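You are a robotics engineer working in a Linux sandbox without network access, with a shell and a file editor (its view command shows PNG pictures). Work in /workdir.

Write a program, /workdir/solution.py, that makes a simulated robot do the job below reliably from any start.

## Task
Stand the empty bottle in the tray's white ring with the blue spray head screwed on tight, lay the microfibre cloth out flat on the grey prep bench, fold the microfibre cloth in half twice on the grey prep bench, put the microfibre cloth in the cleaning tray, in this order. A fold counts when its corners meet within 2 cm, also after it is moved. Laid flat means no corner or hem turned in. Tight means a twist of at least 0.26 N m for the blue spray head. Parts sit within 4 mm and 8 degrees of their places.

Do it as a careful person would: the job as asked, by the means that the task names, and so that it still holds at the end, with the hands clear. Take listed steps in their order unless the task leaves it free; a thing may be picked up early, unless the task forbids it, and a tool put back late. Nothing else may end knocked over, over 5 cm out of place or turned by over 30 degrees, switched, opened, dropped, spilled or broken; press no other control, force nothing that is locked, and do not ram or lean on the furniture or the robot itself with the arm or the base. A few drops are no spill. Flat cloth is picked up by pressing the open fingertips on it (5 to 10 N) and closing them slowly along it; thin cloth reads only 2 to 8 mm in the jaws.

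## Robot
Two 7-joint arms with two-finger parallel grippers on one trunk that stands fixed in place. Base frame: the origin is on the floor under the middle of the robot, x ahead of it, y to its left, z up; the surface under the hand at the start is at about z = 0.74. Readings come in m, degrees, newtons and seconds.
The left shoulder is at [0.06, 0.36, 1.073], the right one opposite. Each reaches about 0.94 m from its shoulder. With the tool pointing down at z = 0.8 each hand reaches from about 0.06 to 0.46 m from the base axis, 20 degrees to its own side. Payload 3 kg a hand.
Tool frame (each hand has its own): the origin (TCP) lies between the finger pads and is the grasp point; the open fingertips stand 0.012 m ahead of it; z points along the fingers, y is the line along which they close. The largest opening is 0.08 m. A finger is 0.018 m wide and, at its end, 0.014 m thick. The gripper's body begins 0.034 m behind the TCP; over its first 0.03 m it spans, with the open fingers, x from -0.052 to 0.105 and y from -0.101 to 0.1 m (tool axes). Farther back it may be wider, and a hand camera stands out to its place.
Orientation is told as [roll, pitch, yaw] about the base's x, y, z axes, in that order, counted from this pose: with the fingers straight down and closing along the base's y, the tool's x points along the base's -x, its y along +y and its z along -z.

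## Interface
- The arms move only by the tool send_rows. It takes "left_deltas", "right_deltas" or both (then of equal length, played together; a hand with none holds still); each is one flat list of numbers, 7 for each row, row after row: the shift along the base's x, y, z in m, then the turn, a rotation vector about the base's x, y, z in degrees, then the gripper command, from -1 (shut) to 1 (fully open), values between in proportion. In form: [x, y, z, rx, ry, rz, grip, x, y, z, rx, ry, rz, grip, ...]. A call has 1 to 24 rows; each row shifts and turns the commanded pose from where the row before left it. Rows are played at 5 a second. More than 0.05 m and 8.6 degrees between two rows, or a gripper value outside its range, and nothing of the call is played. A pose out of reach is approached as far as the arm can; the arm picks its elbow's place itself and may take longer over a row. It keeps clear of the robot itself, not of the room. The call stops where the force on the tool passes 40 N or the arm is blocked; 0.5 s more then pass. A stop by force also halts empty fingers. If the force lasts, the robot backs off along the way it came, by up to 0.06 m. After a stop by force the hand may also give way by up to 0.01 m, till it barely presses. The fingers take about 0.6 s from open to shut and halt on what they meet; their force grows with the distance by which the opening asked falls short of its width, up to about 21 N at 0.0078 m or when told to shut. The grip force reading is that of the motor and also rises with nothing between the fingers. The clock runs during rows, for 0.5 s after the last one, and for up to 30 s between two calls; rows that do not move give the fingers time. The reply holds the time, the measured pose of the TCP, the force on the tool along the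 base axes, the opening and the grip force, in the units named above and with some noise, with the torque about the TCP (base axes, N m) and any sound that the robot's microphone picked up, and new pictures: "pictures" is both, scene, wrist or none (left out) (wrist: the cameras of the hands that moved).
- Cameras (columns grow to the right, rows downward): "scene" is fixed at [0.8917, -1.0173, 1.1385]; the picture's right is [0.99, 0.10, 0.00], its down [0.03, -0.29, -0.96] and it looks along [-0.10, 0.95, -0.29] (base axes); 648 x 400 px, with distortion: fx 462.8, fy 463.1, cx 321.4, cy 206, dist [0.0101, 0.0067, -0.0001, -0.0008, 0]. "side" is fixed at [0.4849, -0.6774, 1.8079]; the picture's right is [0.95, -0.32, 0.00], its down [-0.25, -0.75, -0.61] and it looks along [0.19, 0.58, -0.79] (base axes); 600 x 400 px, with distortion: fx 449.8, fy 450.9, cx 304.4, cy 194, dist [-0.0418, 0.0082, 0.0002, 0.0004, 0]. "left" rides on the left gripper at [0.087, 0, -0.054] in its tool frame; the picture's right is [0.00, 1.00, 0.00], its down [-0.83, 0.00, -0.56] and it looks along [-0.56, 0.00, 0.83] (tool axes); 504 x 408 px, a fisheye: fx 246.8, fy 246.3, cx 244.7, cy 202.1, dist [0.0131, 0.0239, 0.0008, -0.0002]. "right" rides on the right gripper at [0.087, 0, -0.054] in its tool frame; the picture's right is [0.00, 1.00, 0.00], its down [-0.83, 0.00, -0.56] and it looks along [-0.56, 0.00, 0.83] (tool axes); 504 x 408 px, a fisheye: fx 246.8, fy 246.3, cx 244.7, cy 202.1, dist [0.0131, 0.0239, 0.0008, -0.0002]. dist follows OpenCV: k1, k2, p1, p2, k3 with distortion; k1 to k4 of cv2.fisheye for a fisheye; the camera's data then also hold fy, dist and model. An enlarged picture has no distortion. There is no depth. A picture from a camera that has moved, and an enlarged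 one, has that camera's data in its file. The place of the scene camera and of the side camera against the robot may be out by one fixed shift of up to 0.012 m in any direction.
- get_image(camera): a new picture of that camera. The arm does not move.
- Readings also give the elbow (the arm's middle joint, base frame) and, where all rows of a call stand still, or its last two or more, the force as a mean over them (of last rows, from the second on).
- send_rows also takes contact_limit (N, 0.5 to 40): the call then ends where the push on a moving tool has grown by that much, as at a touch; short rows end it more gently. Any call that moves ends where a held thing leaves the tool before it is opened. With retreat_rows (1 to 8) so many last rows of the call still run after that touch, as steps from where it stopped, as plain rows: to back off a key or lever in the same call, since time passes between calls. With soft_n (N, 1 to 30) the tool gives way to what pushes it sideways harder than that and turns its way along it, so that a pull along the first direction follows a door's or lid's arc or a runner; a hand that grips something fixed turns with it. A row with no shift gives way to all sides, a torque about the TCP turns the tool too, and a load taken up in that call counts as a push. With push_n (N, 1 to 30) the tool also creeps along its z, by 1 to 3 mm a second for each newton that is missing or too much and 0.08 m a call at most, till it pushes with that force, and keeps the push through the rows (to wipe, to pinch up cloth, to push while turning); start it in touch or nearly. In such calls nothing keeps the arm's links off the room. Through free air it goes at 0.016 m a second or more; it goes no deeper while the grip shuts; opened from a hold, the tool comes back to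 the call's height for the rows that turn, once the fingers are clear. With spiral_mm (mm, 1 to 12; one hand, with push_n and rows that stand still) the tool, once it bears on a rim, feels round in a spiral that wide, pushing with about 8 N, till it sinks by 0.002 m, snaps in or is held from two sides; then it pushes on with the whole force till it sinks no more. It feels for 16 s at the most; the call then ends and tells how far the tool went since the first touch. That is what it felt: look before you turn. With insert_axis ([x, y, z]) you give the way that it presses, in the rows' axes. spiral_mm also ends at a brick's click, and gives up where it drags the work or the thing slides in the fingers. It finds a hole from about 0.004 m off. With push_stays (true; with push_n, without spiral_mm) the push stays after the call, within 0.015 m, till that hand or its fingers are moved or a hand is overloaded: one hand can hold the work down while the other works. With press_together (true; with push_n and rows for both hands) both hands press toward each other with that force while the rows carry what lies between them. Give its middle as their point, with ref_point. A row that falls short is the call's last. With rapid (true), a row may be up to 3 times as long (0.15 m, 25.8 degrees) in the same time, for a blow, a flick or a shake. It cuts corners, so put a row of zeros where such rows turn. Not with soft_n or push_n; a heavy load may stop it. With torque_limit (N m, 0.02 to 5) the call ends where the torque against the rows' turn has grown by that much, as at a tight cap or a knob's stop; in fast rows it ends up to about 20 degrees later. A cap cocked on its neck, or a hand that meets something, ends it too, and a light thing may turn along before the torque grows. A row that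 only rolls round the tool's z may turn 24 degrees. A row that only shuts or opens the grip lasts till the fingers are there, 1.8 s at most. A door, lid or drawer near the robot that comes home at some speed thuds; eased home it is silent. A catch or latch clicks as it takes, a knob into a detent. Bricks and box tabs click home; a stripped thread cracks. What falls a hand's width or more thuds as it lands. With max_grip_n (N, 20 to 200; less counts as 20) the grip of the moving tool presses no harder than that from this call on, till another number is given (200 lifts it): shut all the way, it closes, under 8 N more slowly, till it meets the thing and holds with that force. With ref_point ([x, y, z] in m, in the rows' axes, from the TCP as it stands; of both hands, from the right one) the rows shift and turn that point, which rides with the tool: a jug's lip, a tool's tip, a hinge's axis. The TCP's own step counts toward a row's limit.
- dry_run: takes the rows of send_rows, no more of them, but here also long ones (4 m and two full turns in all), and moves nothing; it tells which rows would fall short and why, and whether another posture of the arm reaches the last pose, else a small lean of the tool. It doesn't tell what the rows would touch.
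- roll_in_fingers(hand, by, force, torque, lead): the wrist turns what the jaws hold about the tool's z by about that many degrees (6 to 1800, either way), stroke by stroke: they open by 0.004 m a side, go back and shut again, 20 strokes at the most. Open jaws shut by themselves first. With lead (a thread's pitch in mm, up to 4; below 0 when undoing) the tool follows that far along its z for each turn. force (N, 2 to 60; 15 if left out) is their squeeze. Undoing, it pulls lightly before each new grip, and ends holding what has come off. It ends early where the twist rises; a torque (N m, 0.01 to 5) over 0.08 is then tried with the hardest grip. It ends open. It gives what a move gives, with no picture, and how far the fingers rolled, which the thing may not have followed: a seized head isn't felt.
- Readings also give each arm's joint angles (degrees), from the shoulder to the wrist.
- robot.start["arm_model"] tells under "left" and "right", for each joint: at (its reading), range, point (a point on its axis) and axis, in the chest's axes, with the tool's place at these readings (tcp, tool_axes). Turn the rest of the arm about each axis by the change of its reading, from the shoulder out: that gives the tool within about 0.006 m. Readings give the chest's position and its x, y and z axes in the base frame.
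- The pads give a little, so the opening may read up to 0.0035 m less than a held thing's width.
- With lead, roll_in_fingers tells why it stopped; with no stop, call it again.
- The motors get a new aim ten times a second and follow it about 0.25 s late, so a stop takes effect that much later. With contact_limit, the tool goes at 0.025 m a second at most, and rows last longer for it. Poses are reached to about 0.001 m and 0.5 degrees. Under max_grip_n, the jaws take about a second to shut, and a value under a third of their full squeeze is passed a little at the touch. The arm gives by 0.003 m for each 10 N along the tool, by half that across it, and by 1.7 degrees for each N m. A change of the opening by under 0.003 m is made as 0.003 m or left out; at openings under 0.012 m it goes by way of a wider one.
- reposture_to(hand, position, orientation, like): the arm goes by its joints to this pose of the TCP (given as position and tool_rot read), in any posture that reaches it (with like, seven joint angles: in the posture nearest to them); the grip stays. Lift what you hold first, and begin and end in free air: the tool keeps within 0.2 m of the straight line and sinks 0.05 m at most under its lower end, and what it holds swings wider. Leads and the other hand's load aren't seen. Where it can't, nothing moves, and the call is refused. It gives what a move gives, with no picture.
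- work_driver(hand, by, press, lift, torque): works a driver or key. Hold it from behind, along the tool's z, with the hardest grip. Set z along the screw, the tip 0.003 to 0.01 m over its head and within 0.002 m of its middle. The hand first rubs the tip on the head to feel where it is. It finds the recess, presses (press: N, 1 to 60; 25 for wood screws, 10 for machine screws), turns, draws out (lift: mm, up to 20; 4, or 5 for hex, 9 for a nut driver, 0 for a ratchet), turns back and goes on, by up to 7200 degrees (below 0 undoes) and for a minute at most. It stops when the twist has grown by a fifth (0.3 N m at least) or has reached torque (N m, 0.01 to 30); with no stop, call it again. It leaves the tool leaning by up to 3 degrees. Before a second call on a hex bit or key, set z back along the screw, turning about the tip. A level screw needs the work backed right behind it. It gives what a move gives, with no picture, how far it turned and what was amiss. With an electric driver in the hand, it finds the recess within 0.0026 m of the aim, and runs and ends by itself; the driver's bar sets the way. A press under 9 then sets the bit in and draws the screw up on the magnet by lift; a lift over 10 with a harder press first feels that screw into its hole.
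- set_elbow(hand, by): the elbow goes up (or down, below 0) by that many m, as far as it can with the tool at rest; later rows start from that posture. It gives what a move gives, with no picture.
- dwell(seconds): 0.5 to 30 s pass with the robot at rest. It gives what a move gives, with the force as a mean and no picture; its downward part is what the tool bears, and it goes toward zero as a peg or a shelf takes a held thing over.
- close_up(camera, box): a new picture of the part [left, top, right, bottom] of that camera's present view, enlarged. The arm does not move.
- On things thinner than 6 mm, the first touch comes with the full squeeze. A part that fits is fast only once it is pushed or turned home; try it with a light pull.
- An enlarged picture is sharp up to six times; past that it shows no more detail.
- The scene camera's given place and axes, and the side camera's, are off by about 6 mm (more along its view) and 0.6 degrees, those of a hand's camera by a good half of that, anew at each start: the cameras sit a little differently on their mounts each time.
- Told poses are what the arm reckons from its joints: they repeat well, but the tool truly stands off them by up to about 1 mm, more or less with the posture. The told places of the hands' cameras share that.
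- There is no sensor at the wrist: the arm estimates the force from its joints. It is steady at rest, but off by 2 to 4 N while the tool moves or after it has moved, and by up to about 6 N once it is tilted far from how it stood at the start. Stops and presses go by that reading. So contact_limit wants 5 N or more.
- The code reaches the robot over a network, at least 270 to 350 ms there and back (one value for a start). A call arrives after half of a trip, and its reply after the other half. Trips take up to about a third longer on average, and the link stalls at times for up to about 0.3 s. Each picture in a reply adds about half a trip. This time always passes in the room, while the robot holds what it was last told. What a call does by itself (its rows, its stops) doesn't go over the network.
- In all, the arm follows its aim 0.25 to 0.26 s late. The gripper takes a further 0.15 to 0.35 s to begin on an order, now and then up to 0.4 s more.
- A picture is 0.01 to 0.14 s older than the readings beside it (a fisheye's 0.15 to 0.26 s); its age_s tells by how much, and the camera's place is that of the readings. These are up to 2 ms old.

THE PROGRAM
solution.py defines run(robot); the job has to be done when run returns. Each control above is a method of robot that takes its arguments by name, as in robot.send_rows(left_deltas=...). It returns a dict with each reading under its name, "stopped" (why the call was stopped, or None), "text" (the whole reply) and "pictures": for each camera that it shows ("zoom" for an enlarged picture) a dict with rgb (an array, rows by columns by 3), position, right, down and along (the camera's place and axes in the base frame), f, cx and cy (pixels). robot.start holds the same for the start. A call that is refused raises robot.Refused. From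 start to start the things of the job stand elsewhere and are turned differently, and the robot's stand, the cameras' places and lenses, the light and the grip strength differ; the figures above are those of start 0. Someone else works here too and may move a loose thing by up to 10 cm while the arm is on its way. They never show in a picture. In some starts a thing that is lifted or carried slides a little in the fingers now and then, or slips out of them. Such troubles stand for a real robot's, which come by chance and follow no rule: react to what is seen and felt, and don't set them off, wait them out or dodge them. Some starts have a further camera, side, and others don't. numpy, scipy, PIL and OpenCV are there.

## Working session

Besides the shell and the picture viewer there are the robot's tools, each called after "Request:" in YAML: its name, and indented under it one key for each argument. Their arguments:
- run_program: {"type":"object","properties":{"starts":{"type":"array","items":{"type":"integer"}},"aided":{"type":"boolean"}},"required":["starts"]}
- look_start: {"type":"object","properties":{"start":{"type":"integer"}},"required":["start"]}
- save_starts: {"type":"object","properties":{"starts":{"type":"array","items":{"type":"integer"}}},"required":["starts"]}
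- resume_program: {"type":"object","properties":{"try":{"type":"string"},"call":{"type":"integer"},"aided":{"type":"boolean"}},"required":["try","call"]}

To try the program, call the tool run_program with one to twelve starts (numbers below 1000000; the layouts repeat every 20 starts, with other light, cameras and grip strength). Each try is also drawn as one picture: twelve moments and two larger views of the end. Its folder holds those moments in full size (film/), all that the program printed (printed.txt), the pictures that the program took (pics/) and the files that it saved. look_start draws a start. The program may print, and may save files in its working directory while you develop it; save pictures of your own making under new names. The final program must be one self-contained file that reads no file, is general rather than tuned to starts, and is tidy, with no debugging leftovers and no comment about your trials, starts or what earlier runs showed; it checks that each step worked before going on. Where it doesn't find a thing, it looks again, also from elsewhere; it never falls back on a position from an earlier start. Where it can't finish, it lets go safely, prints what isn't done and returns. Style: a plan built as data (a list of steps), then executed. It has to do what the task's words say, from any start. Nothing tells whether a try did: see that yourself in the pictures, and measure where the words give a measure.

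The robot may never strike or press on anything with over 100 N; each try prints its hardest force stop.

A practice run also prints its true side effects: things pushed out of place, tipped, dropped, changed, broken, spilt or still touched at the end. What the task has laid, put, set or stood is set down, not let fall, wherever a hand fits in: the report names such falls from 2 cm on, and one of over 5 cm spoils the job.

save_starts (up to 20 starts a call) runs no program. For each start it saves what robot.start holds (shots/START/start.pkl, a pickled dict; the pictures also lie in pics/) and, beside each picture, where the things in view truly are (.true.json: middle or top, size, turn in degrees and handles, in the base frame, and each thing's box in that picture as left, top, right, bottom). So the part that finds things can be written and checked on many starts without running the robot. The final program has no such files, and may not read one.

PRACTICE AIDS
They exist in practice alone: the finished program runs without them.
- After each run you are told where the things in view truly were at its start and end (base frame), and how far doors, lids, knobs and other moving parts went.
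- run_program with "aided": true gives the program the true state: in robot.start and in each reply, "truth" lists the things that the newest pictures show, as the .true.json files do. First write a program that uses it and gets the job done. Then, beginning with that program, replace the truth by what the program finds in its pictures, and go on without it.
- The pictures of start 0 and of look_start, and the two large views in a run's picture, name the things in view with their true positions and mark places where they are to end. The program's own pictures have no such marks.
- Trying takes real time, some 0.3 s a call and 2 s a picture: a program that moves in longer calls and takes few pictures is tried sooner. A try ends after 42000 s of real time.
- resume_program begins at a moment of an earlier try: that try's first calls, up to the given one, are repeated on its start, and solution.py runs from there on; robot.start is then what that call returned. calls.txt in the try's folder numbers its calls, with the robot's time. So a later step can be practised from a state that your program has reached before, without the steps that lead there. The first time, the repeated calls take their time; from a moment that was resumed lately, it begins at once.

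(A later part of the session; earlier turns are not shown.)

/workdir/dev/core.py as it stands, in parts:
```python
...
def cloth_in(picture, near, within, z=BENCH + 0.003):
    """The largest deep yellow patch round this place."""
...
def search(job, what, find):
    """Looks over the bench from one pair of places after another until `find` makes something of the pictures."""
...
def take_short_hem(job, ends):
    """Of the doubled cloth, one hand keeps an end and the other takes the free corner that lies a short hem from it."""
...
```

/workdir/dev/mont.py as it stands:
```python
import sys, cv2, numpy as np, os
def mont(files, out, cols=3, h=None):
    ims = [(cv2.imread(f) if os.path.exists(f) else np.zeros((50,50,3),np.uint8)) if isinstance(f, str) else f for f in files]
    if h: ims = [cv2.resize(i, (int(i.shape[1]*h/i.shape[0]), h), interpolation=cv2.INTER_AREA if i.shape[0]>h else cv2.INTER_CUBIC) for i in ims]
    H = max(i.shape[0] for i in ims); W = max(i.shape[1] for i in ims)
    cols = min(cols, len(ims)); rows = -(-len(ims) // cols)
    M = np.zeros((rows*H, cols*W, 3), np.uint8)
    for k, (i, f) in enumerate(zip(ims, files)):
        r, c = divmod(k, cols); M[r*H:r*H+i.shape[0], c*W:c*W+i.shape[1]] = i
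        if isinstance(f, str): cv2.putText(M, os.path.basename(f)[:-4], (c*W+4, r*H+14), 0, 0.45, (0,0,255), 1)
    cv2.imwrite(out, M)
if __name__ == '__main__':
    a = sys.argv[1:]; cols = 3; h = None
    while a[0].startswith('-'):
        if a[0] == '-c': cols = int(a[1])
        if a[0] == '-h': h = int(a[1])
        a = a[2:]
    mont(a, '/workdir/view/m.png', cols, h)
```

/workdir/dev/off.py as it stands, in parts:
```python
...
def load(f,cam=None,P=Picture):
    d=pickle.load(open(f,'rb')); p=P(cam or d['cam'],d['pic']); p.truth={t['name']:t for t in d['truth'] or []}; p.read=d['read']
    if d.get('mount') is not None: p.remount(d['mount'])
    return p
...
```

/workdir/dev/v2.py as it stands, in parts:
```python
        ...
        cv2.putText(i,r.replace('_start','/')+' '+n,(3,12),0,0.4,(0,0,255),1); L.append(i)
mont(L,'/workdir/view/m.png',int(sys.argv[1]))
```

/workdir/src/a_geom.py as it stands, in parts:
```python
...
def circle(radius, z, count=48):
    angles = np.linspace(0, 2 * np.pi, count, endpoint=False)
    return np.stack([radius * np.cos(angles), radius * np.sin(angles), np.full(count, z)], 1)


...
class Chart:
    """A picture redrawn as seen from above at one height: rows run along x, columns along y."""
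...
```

```bash
cd /workdir; for d in 032_start147 032_start151 032_start146 031_start136 031_start140 030_start127; do echo "--- $d"; awk '/## f1/{f=1} /## f2/{if(f) exit} f' runs/$d/log.txt | grep -v "PIC\|see_tip\|see_cloth\|^==\|times" | sed -E 's/R\([-0-9 ]+\) y-?[0-9]+ w[0-9.]+ //; s/^([0-9]+) [a-z_]+\//\1 /' | cut -c1-150 | head -10; done
```

```text
--- 032_start147
## f1 t192 (0 0 18 2) (-6 2 10 10) top21 d168 b268 a4
196 go L(613 379 868) y-176 w79.4 (699 141 18) (699 141 2) (685 390 10) (679 392 10) 0.51 top21
199 close_on_cloth L(612 378 760) y-176 w39.5 (699 141 18) (699 141 2) (685 390 10) (679 392 10) 0.51 top21
202 close_on_cloth L(613 377 756) y-177 w3.4 (703 158 18) (704 159 2) (671 394 17) (649 383 48) 0.47 top48
205 lift_left_end L(618 274 856) y-177 w3.4 (703 158 17) (704 158 2) (651 343 90) (662 265 140) 0.32 top140
208 fold_again L(631 175 775) y-176 w3.4 (703 157 17) (704 158 2) (678 213 54) (677 160 50) 0.27 top54
215 release_cloth L(632 163 882) y-176 w40.3 (706 157 10) (704 157 2) (697 174 13) (692 149 13) 0.27 top39
218 go L(614 141 939) y-89 w80.2 (706 157 10) (704 157 2) (697 174 13) (692 149 13) 0.27 top39
--- 032_start151
## f1 t254 (-12 -4 7 6) (-6 -2 14 12) top25 d172 b272 a6
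260 go L(630 229 868) y-173 w79.6 (729 -8 6) (717 -13 7) (693 240 14) (699 243 12) 0.52 top25
263 close_on_cloth L(631 226 760) y-173 w39.5 (729 -8 6) (717 -13 7) (693 240 14) (699 243 12) 0.52 top25
266 close_on_cloth L(633 225 760) y-173 w6.5 (729 -7 6) (717 -12 7) (692 240 13) (697 242 12) 0.51 top22
269 lift_left_end L(643 122 854) y-173 w3.4 (729 -7 6) (716 -12 7) (705 121 110) (707 113 102) 0.35 top112
272 fold_again L(657 4 774) y-173 w3.4 (730 -7 4) (717 -12 5) (707 -13 16) (722 9 7) 0.27 top58
275 release_cloth L(659 -9 881) y-173 w40.3 (730 -7 4) (717 -12 5) (710 -12 17) (722 10 7) 0.27 top52
278 go L(636 -19 938) y-90 w80.1 (730 -7 4) (717 -12 5) (710 -12 17) (722 10 7) 0.27 top52
--- 032_start146
## f1 t307 (15 -3 8 7) (14 2 9 5) top22 d173 b270 a1
311 go L(632 281 868) y-179 w80.0 (691 294 5) (705 296 9) (707 40 8) (692 43 7) 0.5 top22
314 close_on_cloth L(633 278 760) y-179 w46.0 (691 294 4) (705 296 8) (707 40 8) (692 43 7) 0.5 top22
318 close_on_cloth L(634 276 755) y-179 w8.3 (684 301 2) (696 303 3) (708 48 8) (692 51 7) 0.49 top27
321 lift_left_end L(634 172 855) y-179 w7.9 (683 200 96) (693 204 102) (708 48 8) (692 51 7) 0.31 top131
323 fold_again L(637 78 774) y-179 w7.3 (685 109 33) (696 110 39) (708 46 7) (692 49 6) 0.27 top74
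330 release_cloth L(637 65 881) y-179 w40.4 (696 60 21) (707 43 15) (708 46 5) (692 49 5) 0.27 top42
333 go L(620 42 938) y-89 w80.0 (696 60 21) (707 43 15) (708 46 5) (692 49 5) 0.27 top42
--- 031_start136
## f1 t362 (0 0 10 2) (2 -5 11 6) top21 d168 b267 tray(425 510) y-90
366 go L(615 322 868) y0 w79.6 (687 80 10) (687 80 2) (685 334 6) (687 329 11) 0.51 top21
369 close_on_cloth L(622 316 759) y0 w45.6 (687 80 10) (687 80 2) (685 334 6) (687 329 11) 0.51 top21
373 close_on_cloth L(624 315 756) y0 w8.5 (689 94 10) (689 95 2) (673 346 13) (675 342 18) 0.48 top24
375 carry_left_end_over L(622 212 854) y0 w7.8 (689 94 10) (689 94 2) (675 240 104) (672 237 114) 0.31 top124
378 carry_left_end_over L(625 123 770) y0 w7.9 (689 85 10) (689 86 2) (679 151 23) (679 143 39) 0.27 top53
381 release_cloth L(625 124 879) y0 w44.9 (689 85 10) (690 86 2) (688 93 23) (685 83 25) 0.27 top33
384 go L(607 87 938) y-89 w79.9 (689 85 10) (690 86 2) (688 93 23) (685 83 25) 0.27 top33
--- 031_start140
## f1 t307 (-1 -11 4 2) (13 -13 2 5) top24 d172 b267 tray(525 460) y-90
312 go L(615 266 867) y0 w80.1 (686 30 2) (685 19 4) (693 270 2) (680 283 5) 0.52 top24
315 close_on_cloth L(607 273 758) y0 w45.9 (686 30 2) (685 19 4) (693 270 2) (680 283 5) 0.52 top24
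324 close_on_cloth L(608 272 756) y0 w4.2 (687 47 2) (686 36 4) (681 282 34) (657 287 30) 0.48 top35
326 carry_left_end_over L(606 170 855) y0 w3.6 (687 47 2) (686 36 4) (687 168 118) (658 189 123) 0.31 top123
329 carry_left_end_over L(616 73 771) y0 w3.6 (687 47 2) (686 36 5) (696 59 28) (670 78 43) 0.27 top59
332 release_cloth L(616 73 881) y0 w44.7 (687 47 2) (686 36 5) (697 52 15) (681 55 17) 0.27 top45
335 go L(599 33 939) y-89 w79.8 (687 47 2) (686 36 5) (697 52 15) (681 55 17) 0.27 top45
--- 030_start127
## f1 v0 (3 -5 4 2) (12 -10 2 7) top23 d169 b267
337 travel_alone L(588 365 869) y2 w79.6 (679 132 2) (682 127 4) (677 373 2) (665 383 7) 0.5 top23
340 close_on_cloth L(583 368 757) y2 w43.9 (679 132 2) (682 127 4) (677 373 2) (665 383 7) 0.5 top23
349 close_on_cloth L(585 368 756) y2 w8.5 (676 145 2) (679 141 4) (672 393 20) (658 397 16) 0.48 top35
351 fold_again L(587 267 854) y2 w5.1 (676 145 2) (679 141 4) (675 273 126) (662 270 128) 0.28 top136
354 fold_again L(596 173 771) y2 w5.1 (676 145 2) (679 141 4) (685 158 41) (667 164 44) 0.26 top56
357 release_cloth L(597 174 880) y2 w44.9 (675 145 2) (679 140 4) (690 142 16) (679 152 18) 0.27 top40
```

```bash
cd /workdir; cat dev/resume.py; cat dev/r_fold.py | head -40; sed -n 1,75p src/d_bottle.py; tail -62 runs/032_start147/calls.txt | head -30 | cut -c1-120
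```

```text
# ================= resumed experiments
import glob as _glob, time as _time
def _take_variant():
    for f in sorted(_glob.glob('/workdir/dev/q/*.py')):
        try: os.rename(f, f + '.taken'); return os.path.basename(f), open(f + '.taken').read()
        except OSError: pass
    return 'none', ''
def _restore(robot, folder):
    job = Job(robot); b = job.body
    for f in sorted(_glob.glob(folder + '/0[0-4]*.pkl')):
        d = pickle.load(open(f, 'rb'))
        if d['mount'] is not None: b.mounts[d['cam']].error = d['mount']
        T = {t['name']: t for t in d['truth']}
    b.cameras = ['scene', 'left', 'right']
    job.stand = np.array(T['steel stand']['centre'][:2]); b.posts['stand'] = Post(job.stand, STAND_RADIUS, STAND_TOP)
    job.tray = Tray(np.array(T['cleaning tray']['centre'][:2]), heading(0)); job.edge = job.tray.middle[0] - 0.205
    job.ring = job.tray.middle + [0.108, 0.04]; b.posts['bottle'] = Post(job.ring, 0.04, 0.945)
    return job
def _rel(job, tag):
    _state(job.body); c = np.array(_truth['microfibre cloth']['own_corners']); c[:, 2] -= .74
    h, d = _gaps(); o = c[np.argmin(c[:, 1] + 3 * c[:, 2])] * [1, 1, 0]
    print(tag, 't%d' % job.body.readings['time'], ' '.join(_mm(x - o) for x in c), 'top%d' % (_truth['microfibre cloth']['top_z'] * 1000 - 740), 'xy %d 3d %d' % (h.max(), d.max()) if h.max() < 100 else '')
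def _side(job, where):
    p = job.body.picture('scene'); job.body.picture('scene', p.box_round(p.pixels(np.array([at(where + d, BENCH) for d in ([.09, .05], [-.09, -.05])]))))
def _pat(job, hand, spots, yaw, z, opening=0.012, clear=0.035):
    b = job.body
    b.travel(**{hand: To(at(spots[0], 0.81), pointing_down(yaw), opening)})
    path = []
    for s in spots: path += [To(at(s, z + clear)), To(at(s, z), rows=2), wait(2), To(at(s, z + clear))]
    b.move(**{hand: path}, step=0.04)
def _corners(job):
    _state(job.body); return np.array(_truth['microfibre cloth']['own_corners'])[:, :2]
def run(robot):
    name, code = _take_variant(); t0 = _time.time()
    job = _restore(robot, '/workdir/runs/026_start4')
    job.cloth = cloth_in(job.body.picture('left'), np.array([0.53, 0.16]), 0.32)
    exec(code, globals())
    print(name)
    experiment(job)
    print('real %.0f' % (_time.time() - t0))


# ---------------------------------------------------------------- looking round

# Pairs of places from which the left and the right hand look over the bench, with their pitch and yaw.
OUTLOOKS = [(([0.42, 0.36, 1.15], 13, 0), ([0.48, -0.10, 1.15], 6, 0)),
            (([0.55, 0.22, 1.15], 6, -20), ([0.42, -0.28, 1.15], 13, 15)),
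            (([0.52, 0.50, 1.13], 6, 0), ([0.56, 0.02, 1.12], 0, 20)),
            (([0.60, 0.34, 1.12], 10, -80), ([0.62, -0.24, 1.12], 0, 10))]


class Job:
    """The robot and what it has found out so far."""

    def __init__(self, robot):
        self.body = Body(robot)
        self.edge = self.tray = self.ring = None
        self.head = self.bottle = self.stand = None
        self.cloth = None
        self.lays_by_hem = 0
        self.carried = {}


def parked(job, hand):
    """Where a hand waits out of the other's way."""
    if hand == 'right':
        return To(np.array([0.43, -0.36, 1.08]), pointing_down(30), OPEN)
    return To(np.array([0.43, job.tray.middle[1] + 0.1 if job.tray else 0.48, 1.08]), pointing_down(-30), OPEN)


def travel_alone(job, **goals):
    """As `Body.travel`, while a hand that has no goal and carries nothing makes room."""
    for hand in HANDS:
        job.body.raise_elbow(hand)
    job.body.travel(**{hand: goals.get(hand) or parked(job, hand) for hand in HANDS if hand in goals or hand not in job.carried})


def search(job, what, find):
    """Looks over the bench from one pair of places after another until `find` makes something of the pictures."""
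    pictures = []
    for outlook in OUTLOOKS:
        job.body.travel(**{hand: To(np.array(place), tool_frame(0, pitch, yaw), OPEN)
                           for hand, (place, pitch, yaw) in zip(HANDS, outlook)})
        pictures = [job.body.picture(camera) for camera in job.body.cameras] + [p for p in pictures if p.fisheye]
        found = find(pictures)
        if all(item is not None for item in found):
            return found
    raise Trouble(f'{what} cannot be found')


def bench_edge_among(pictures):
    found = [edge for picture in pictures if picture.fisheye and (edge := bench_edge_in(picture))]
    return np.median(found) if found else None


def tray_among(pictures):
    return max(filter(None, (tray_in(picture) for picture in pictures if picture.fisheye)), key=lambda tray: tray.score, default=None)


def see_tray(job):
    """Looks down on the tray, and on the bottle if that stands in it. Returns the picture."""
    for _ in range(3):
        near = job.tray.middle
        travel_alone(job, left=overlooking('left', near - [0.02, 0.03], 0.4, -80))
        picture = job.body.picture('left')
        job.tray = tray_in(picture) or search(job, 'the tray', lambda pictures: [tray_among(pictures)])[0]
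        if distance(job.tray.middle, near) < 0.04:
            break
    else:
        raise Trouble('the tray does not stay in its place')
    if bottle := job.body.posts.get('bottle'):
        heads = [place[:2] for place, _ in heads_in(picture, bottle.top - 0.013) if distance(place[:2], job.tray.middle) < 0.17]
        if not heads:
            raise Trouble('the bottle does not stand in the tray')
        job.body.posts['bottle'] = bottle._replace(place=heads[0])
63 132.7 s send_rows
64 135.6 s send_rows
65 135.9 s get_image
66 138.7 s send_rows
67 142.6 s send_rows
68 145.5 s send_rows
69 147.2 s send_rows
70 148.3 s send_rows
71 152.1 s send_rows
72 156.4 s send_rows
73 161.8 s send_rows
74 162.1 s get_image
75 163.9 s set_elbow
76 168.3 s send_rows
77 168.7 s get_image
78 169.2 s get_image
79 172.7 s send_rows
80 176.8 s send_rows
81 177.1 s close_up
82 180.8 s send_rows
83 181.1 s get_image
84 181.6 s get_image
85 184.2 s send_rows
86 187.7 s send_rows
87 192.3 s send_rows
88 192.6 s get_image
89 195.8 s send_rows
90 196.1 s get_image
91 198.9 s send_rows
92 201.8 s send_rows
```

```bash
cd /workdir; cat > dev/stage.py <<'E'
import sys,re,numpy as np
# stage.py run-dir from-pattern : corner offsets from the lowest corner, line by line
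for d in sys.argv[2:]:
    L=open('/workdir/runs/%s/log.txt'%d).read().split('\n'); on=False; order=None; print('---',d)
    for l in L:
        if re.search(sys.argv[1],l): on=True
        if not on: continue
        m=re.findall(r'\((-?\d+) (-?\d+) (-?\d+)\)',l)
        if l.startswith('##'): print(l[:110])
        if len(m)==6 and l[0].isdigit() and ' b(' not in l:
            c=np.array(m[2:],int)
            if order is None: order=np.argsort(c[:,2])
            c=c[order]; print(l.split()[0],l.split()[1].split('/')[-1][:14],'L',*m[0],re.search(r'w[\d.]+',l).group(),'|',c[0],*['(%d %d %d)'%(*(x-c[0])[:2],x[2]) for x in c[1:]],re.search(r'top\d+',l).group())
E
python dev/stage.py '== put the cloth' 032_start147 032_start150 032_start151 031_start138 031_start140 | grep -v " go " | cut -c1-130; grep -n "fetch_cloth\|!!" runs/031_start137/log.txt | cut -c1-330 | head -8
```

```text
--- 032_start147
239 slide_beside_t L 481 207 826 w80.2 | [567 155   2] (1 0 9) (-5 18 12) (-13 -6 12) top33
## slid t241 z2 (1 0 9) (-13 -7 12) (-6 18 12) xy 25 3d 25 top33 d177 b139 a-2
248 close_on_cloth L 488 273 761 w60.0 | [567 155   2] (1 0 9) (-5 18 12) (-13 -6 12) top34
252 close_on_cloth L 489 272 760 w8.7 | [569 178   2] (1 0 9) (-3 18 13) (-11 -6 13) top33
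257 draw_into_tray L 502 621 769 w6.8 | [582 521   6] (1 6 14) (-3 20 16) (-11 0 17) top40
260 release_cloth L 502 621 879 w39.9 | [580 507   6] (2 6 13) (-1 20 16) (-10 0 17) top38
## tray t262 z6 (2 6 13) (-10 0 17) (-1 20 16) xy 21 3d 22 top38 d181 b141 a-1
--- 032_start150
268 slide_beside_t L 456 20 830 w79.6 | [539 -16   2] (-16 -25 2) (3 7 14) (-1 10 20) top37
## slid t271 z2 (3 7 14) (-16 -25 2) (-1 10 20) xy 38 3d 42 top37 d174 b151 a0
279 close_on_cloth L 460 93 764 w59.8 | [539 -16   2] (-16 -25 2) (3 7 14) (-1 10 20) top36
282 close_on_cloth L 460 93 760 w9.0 | [538   3   2] (-17 -24 2) (3 8 14) (-2 10 19) top36
287 draw_into_tray L 456 472 770 w7.6 | [519 384   6] (-11 -12 8) (4 13 14) (5 21 24) top45
291 release_cloth L 456 472 878 w39.6 | [517 365   6] (-12 -12 8) (5 12 14) (11 16 23) top41
## tray t294 z6 (4 12 14) (-11 -13 8) (9 17 23) xy 36 3d 39 top41 d185 b151 a-6
--- 032_start151
306 slide_beside_t L 398 32 825 w80.1 | [486 -15   4] (-12 -4 5) (-5 17 6) (-20 -4 17) top38
## slid t308 z4 (-12 -4 5) (-20 -4 17) (-5 17 6) xy 25 3d 28 top38 d177 b138 a0
315 close_on_cloth L 399 99 760 w60.1 | [486 -15   3] (-12 -5 5) (-5 17 6) (-20 -4 17) top37
320 close_on_cloth L 400 98 760 w10.4 | [483   3   3] (-13 -4 5) (-4 17 6) (-21 -4 17) top39
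325 draw_into_tray L 401 470 769 w7.3 | [458 355   9] (-16 11 9) (-2 27 11) (-23 13 19) top54
328 release_cloth L 401 470 878 w40.3 | [451 338   8] (-15 13 9) (2 28 10) (-21 14 19) top44
339 close_on_cloth L 413 485 776 w60.1 | [451 338   8] (-15 13 9) (2 28 10) (-21 14 19) top44
342 close_on_cloth L 413 486 770 w0.0 | [446 313   9] (-15 11 9) (2 30 10) (-22 13 19) top44
344 pinch_cloth L 413 485 787 w0.0 | [446 313   9] (-15 11 9) (2 30 10) (-22 13 19) top44
351 close_on_cloth L 400 450 778 w65.8 | [446 313   9] (-15 11 9) (2 30 10) (-22 13 19) top44
355 close_on_cloth L 400 449 771 w0.0 | [441 284   9] (-15 11 9) (2 31 10) (-21 13 19) top44
356 pinch_cloth L 400 448 788 w0.0 | [441 284   9] (-15 11 9) (2 30 10) (-21 13 19) top44
362 close_on_cloth L 384 403 774 w49.7 | [441 284   9] (-15 11 9) (2 30 10) (-21 13 19) top44
--- 031_start138
379 close_on_cloth L 614 158 762 w59.8 | [682  41   2] (0 -8 5) (-4 -6 14) (-8 12 27) top30
383 close_on_cloth L 614 157 764 w8.8 | [690  63   2] (0 -6 5) (-4 -5 13) (-16 14 30) top45
388 draw_into_tray L 396 520 771 w8.8 | [478 420   6] (1 2 9) (-2 4 18) (-27 22 42) top51
392 release_cloth L 395 519 879 w39.8 | [479 409   6] (1 1 9) (-1 4 18) (-13 27 31) top40
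## tray t395 z6 (1 1 9) (-1 4 18) (-12 27 31) xy 29 3d 39 top40 d177 b152 tray(423 459) y-90
402 pat_corners L 451 427 815 w11.9 | [479 409   6] (1 1 9) (-1 4 17) (-12 27 25) top39
403 pat_corners L 451 428 914 w11.9 | [479 409   6] (1 1 9) (-1 4 17) (-12 26 25) top39
## tray patted t403 z6 (1 1 9) (-1 4 17) (-11 26 25) xy 28 3d 34 top39 d177 b152 tray(423 459) y-90
--- 031_start140
353 close_on_cloth L 608 159 761 w60.0 | [688  47   2] (-1 -11 5) (10 5 14) (-7 7 16) top43
357 close_on_cloth L 610 158 759 w8.7 | [691  70   2] (0 -12 5) (10 5 14) (-8 7 16) top43
362 draw_into_tray L 497 523 768 w7.2 | [582 427   6] (-4 -12 8) (3 8 20) (-16 11 20) top48
364 release_cloth L 497 522 878 w40.2 | [580 410   6] (-4 -12 8) (3 8 19) (-15 11 20) top46
## tray t367 z6 (-4 -12 8) (3 8 19) (-15 11 20) xy 25 3d 28 top46 d181 b148 tray(525 460) y-90
374 pat_corners L 555 422 812 w12.0 | [580 410   6] (-4 -13 8) (3 8 18) (-15 11 20) top46
376 pat_corners L 554 422 912 w12.0 | [580 410   6] (-4 -13 8) (3 8 18) (-15 11 20) top46
## tray patted t375 z6 (-4 -13 8) (3 8 18) (-15 11 20) xy 26 3d 28 top46 d181 b148 tray(525 460) y-90
204:!! Trouble('the cloth does not come to lie within the tray')
216:!! Trouble('a pose is out of reach')
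227:!! Trouble('a pose is out of reach')
238:!! Trouble('a pose is out of reach')
250:!! Trouble('a pose is out of reach')
261:!! Trouble('a pose is out of reach')
```

```bash
cd /workdir; cat > dev/moved.py <<'E'
import sys,glob,pickle,numpy as np
for d in sys.argv[1:]:
    last={}; out=[]
    for f in sorted(glob.glob(d+'/[0-9]*.pkl')):
        p=pickle.load(open(f,'rb'))
        for t in p['truth']:
            if t['name'] in ('cleaning tray','steel stand'):
                c=np.array(t['centre'][:2])
                if t['name'] in last and np.linalg.norm(c-last[t['name']])>0.008: out.append('%s %s t%d %s'%(t['name'],f.split('/')[-1][:-4],p['read']['time'],np.round((c-last[t['name']])*1000)))
                last[t['name']]=c
    if out: print(d.split('/')[-1],*out,sep=' | ')
E
python dev/moved.py runs/03[012]_start*; sed -n 196,218p runs/031_start137/log.txt | grep -v PIC | cut -c1-330; grep -n "see_tray\|draw_into" runs/032_start151/log.txt | cut -c1-150
```

```text
030_start124 | cleaning tray 100_see_cloth t630 [ 22. 102.]
031_start137 | cleaning tray 069_see_tray t381 [  5. -44.]
032_start151 | cleaning tray 060_close_on_cloth t342 [ -8. -28.] | cleaning tray 062_close_on_cloth t354 [ -7. -31.]
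   > see_tip (317 467)
390 pinch_cloth/close_on_cloth L(401 459 777) y-2 w60.0 R(429 -361 1077) y30 w80.0 (476 352 6) (470 338 8) (391 344 15) (481 362 20) 0.26 top42
394 pinch_cloth/close_on_cloth L(401 458 771) y-2 w4.9 R(429 -362 1077) y30 w80.0 (476 350 7) (471 336 9) (392 342 16) (480 363 21) 0.25 top47
397 stow_cloth/draw_into_tray L(402 430 772) y0 w5.2 R(429 -362 1076) y30 w80.0 (479 358 6) (474 346 6) (392 344 14) (486 368 21) 0.21 top46
401 draw_into_tray/release_cloth L(402 430 880) y0 w40.0 R(429 -361 1076) y30 w80.0 (480 342 6) (475 329 7) (394 329 13) (489 348 20) 0.26 top39
406 travel_alone/go L(422 275 1060) y-80 w80.0 R(429 -361 1076) y30 w80.0 (480 342 6) (475 329 7) (394 329 13) (489 348 20) 0.26 top39
!! Trouble('the cloth does not come to lie within the tray')
## tray FAILED t406 z6 (-5 -13 7) (-86 -10 13) (9 6 20) xy 96 3d 97 top39 d188 b148 tray(430 364) y-91
410 let_go L(422 275 1058) y-79 w80.0 R(429 -363 1074) y30 w80.0 (480 342 6) (475 329 7) (394 329 13) (489 348 20) 0.26 top39
== lay the cloth out flat
413 travel_alone/go L(397 330 1020) y-90 w80.0 R(429 -361 1077) y30 w80.0 (480 342 6) (475 329 7) (394 329 13) (489 348 20) 0.26 top39
   > see_cloth d190 b145 s0.29 gaps(21 22 6 20) corners (318 452) (309 339) (483 470) (490 347)
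419 travel_alone/go L(428 457 1077) y-34 w80.0 R(354 231 1076) y141 w80.0 (480 342 6) (475 329 7) (394 329 13) (489 348 20) 0.26 top39 right hand out of reach, approached as far as the arm can: row 15 (row 15: the arm would meet the other arm; short by 0.05 m and 9.0 degrees)
422 travel_alone/go L(430 467 1080) y-30 w80.0 R(354 230 1076) y141 w80.0 (480 342 6) (475 329 7) (394 329 13) (489 348 20) 0.26 top39
423 travel_alone/go L(430 467 1080) y-30 w80.0 R(352 247 1076) y144 w80.0 (480 342 6) (475 329 7) (394 329 13) (489 348 20) 0.26 top39 right hand out of reach, approached as far as the arm can: row 2 (row 2: the arm would meet the other arm; short by 0.017 m and 3.0 degrees)
425 travel_alone/go L(430 467 1080) y-30 w80.0 R(352 247 1076) y144 w80.0 (480 342 6) (475 329 7) (394 329 13) (489 348 20) 0.26 top39 right hand out of reach, approached as far as the arm can: row 2 (row 2: the arm would meet the other arm; short by 0.034 m and 8.0 degrees)
426 travel_alone/go L(430 467 1080) y-30 w80.0 R(352 247 1076) y144 w80.0 (480 342 6) (475 329 7) (394 329 13) (489 348 20) 0.26 top39 right hand out of reach, approached as far as the arm can: row 2 (row 2: the arm would meet the other arm; short by 0.026 m and 8.0 degrees)
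!! Trouble('a pose is out of reach')
428 let_go L(430 467 1080) y-30 w80.0 R(352 247 1076) y144 w80.0 (480 342 6) (475 329 7) (394 329 13) (489 348 20) 0.26 top39
== lay the cloth out flat
8:8 PIC 005_see_tray left
136:294 PIC 054_see_tray left
148:325 stow_cloth/draw_into_tray L(401 470 769) y0 w7.3 R(431 -360 1079) y30 w80.1 (458 355 9) (442 366 9) (435 368 19) (456 382 11) 0.24 top54
149:328 draw_into_tray/release_cloth L(401 470 878) y0 w40.3 R(431 -360 1079) y30 w80.1 (451 338 8) (436 351 9) (430 352 19) (453 366 10) 0.27 top44
151:332 PIC 058_see_tray left
157:344 draw_into_tray/pinch_cloth L(413 485 787) y-18 w0.0 R(431 -360 1079) y30 w80.1 (446 313 9) (431 324 9) (424 326 19) (448 343 10) 0.28 top44
163:356 draw_into_tray/pinch_cloth L(400 448 788) y-18 w0.0 R(431 -360 1078) y30 w80.1 (441 284 9) (426 295 9) (420 297 19) (443 314 10) 0.28 top44
```

```bash
cd /workdir; cat dev/off.py | head -30; cat > /tmp/v.py <<'E'
import sys,glob; sys.path.insert(0,'/workdir/dev')
from off import *; from mont import mont
L=[]
for f in sorted(glob.glob('/workdir/runs/03[012]_start*/*take_short_hem.pkl')):
    p=load(f); T=[t for t in (p.truth.values() if isinstance(p.truth,dict) else p.truth) if t['name']=='microfibre cloth'][0]
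    c=np.array(T['own_corners'])[:,:2]; m=(c.max(0)+c.min(0))/2
    ch=Chart(p,m-[.15,.25],m+[.15,.25],.743,.0017); im=np.clip(ch.rgb,0,255).astype(np.uint8)[:,:,::-1].copy()
    cl=cloth_in(p,m,.3)
    px=lambda q: tuple(int(v) for v in ((q-ch.low)/ch.cell)[::-1])
    for q in c: cv2.circle(im,px(q),4,(255,0,0),1)
    for t in (cl.tips if cl else []): cv2.circle(im,px(t.place),2,(0,0,255),-1); cv2.putText(im,'%d'%t.wide_angle,px(t.place),0,.35,(0,0,255),1)
    cv2.putText(im,f.split('/')[-2][-3:]+' '+f.split('/')[-1][:3],(2,12),0,.4,(0,0,255),1); L.append(im[:176,:294])
print(len(L)); mont(L[-36:],'/workdir/view/m.png',6)
E
python /tmp/v.py
```

```text
import sys; sys.path.insert(0,'/workdir/src'); sys.path.insert(0,'/workdir/dev')
from core import *
import pickle, glob, os
from mont import mont
np.set_printoptions(suppress=True, linewidth=200)
def load(f,cam=None,P=Picture):
    d=pickle.load(open(f,'rb')); p=P(cam or d['cam'],d['pic']); p.truth={t['name']:t for t in d['truth'] or []}; p.read=d['read']
    if d.get('mount') is not None: p.remount(d['mount'])
    return p
ST=(2,3,15,16,17,18,19)
32
```

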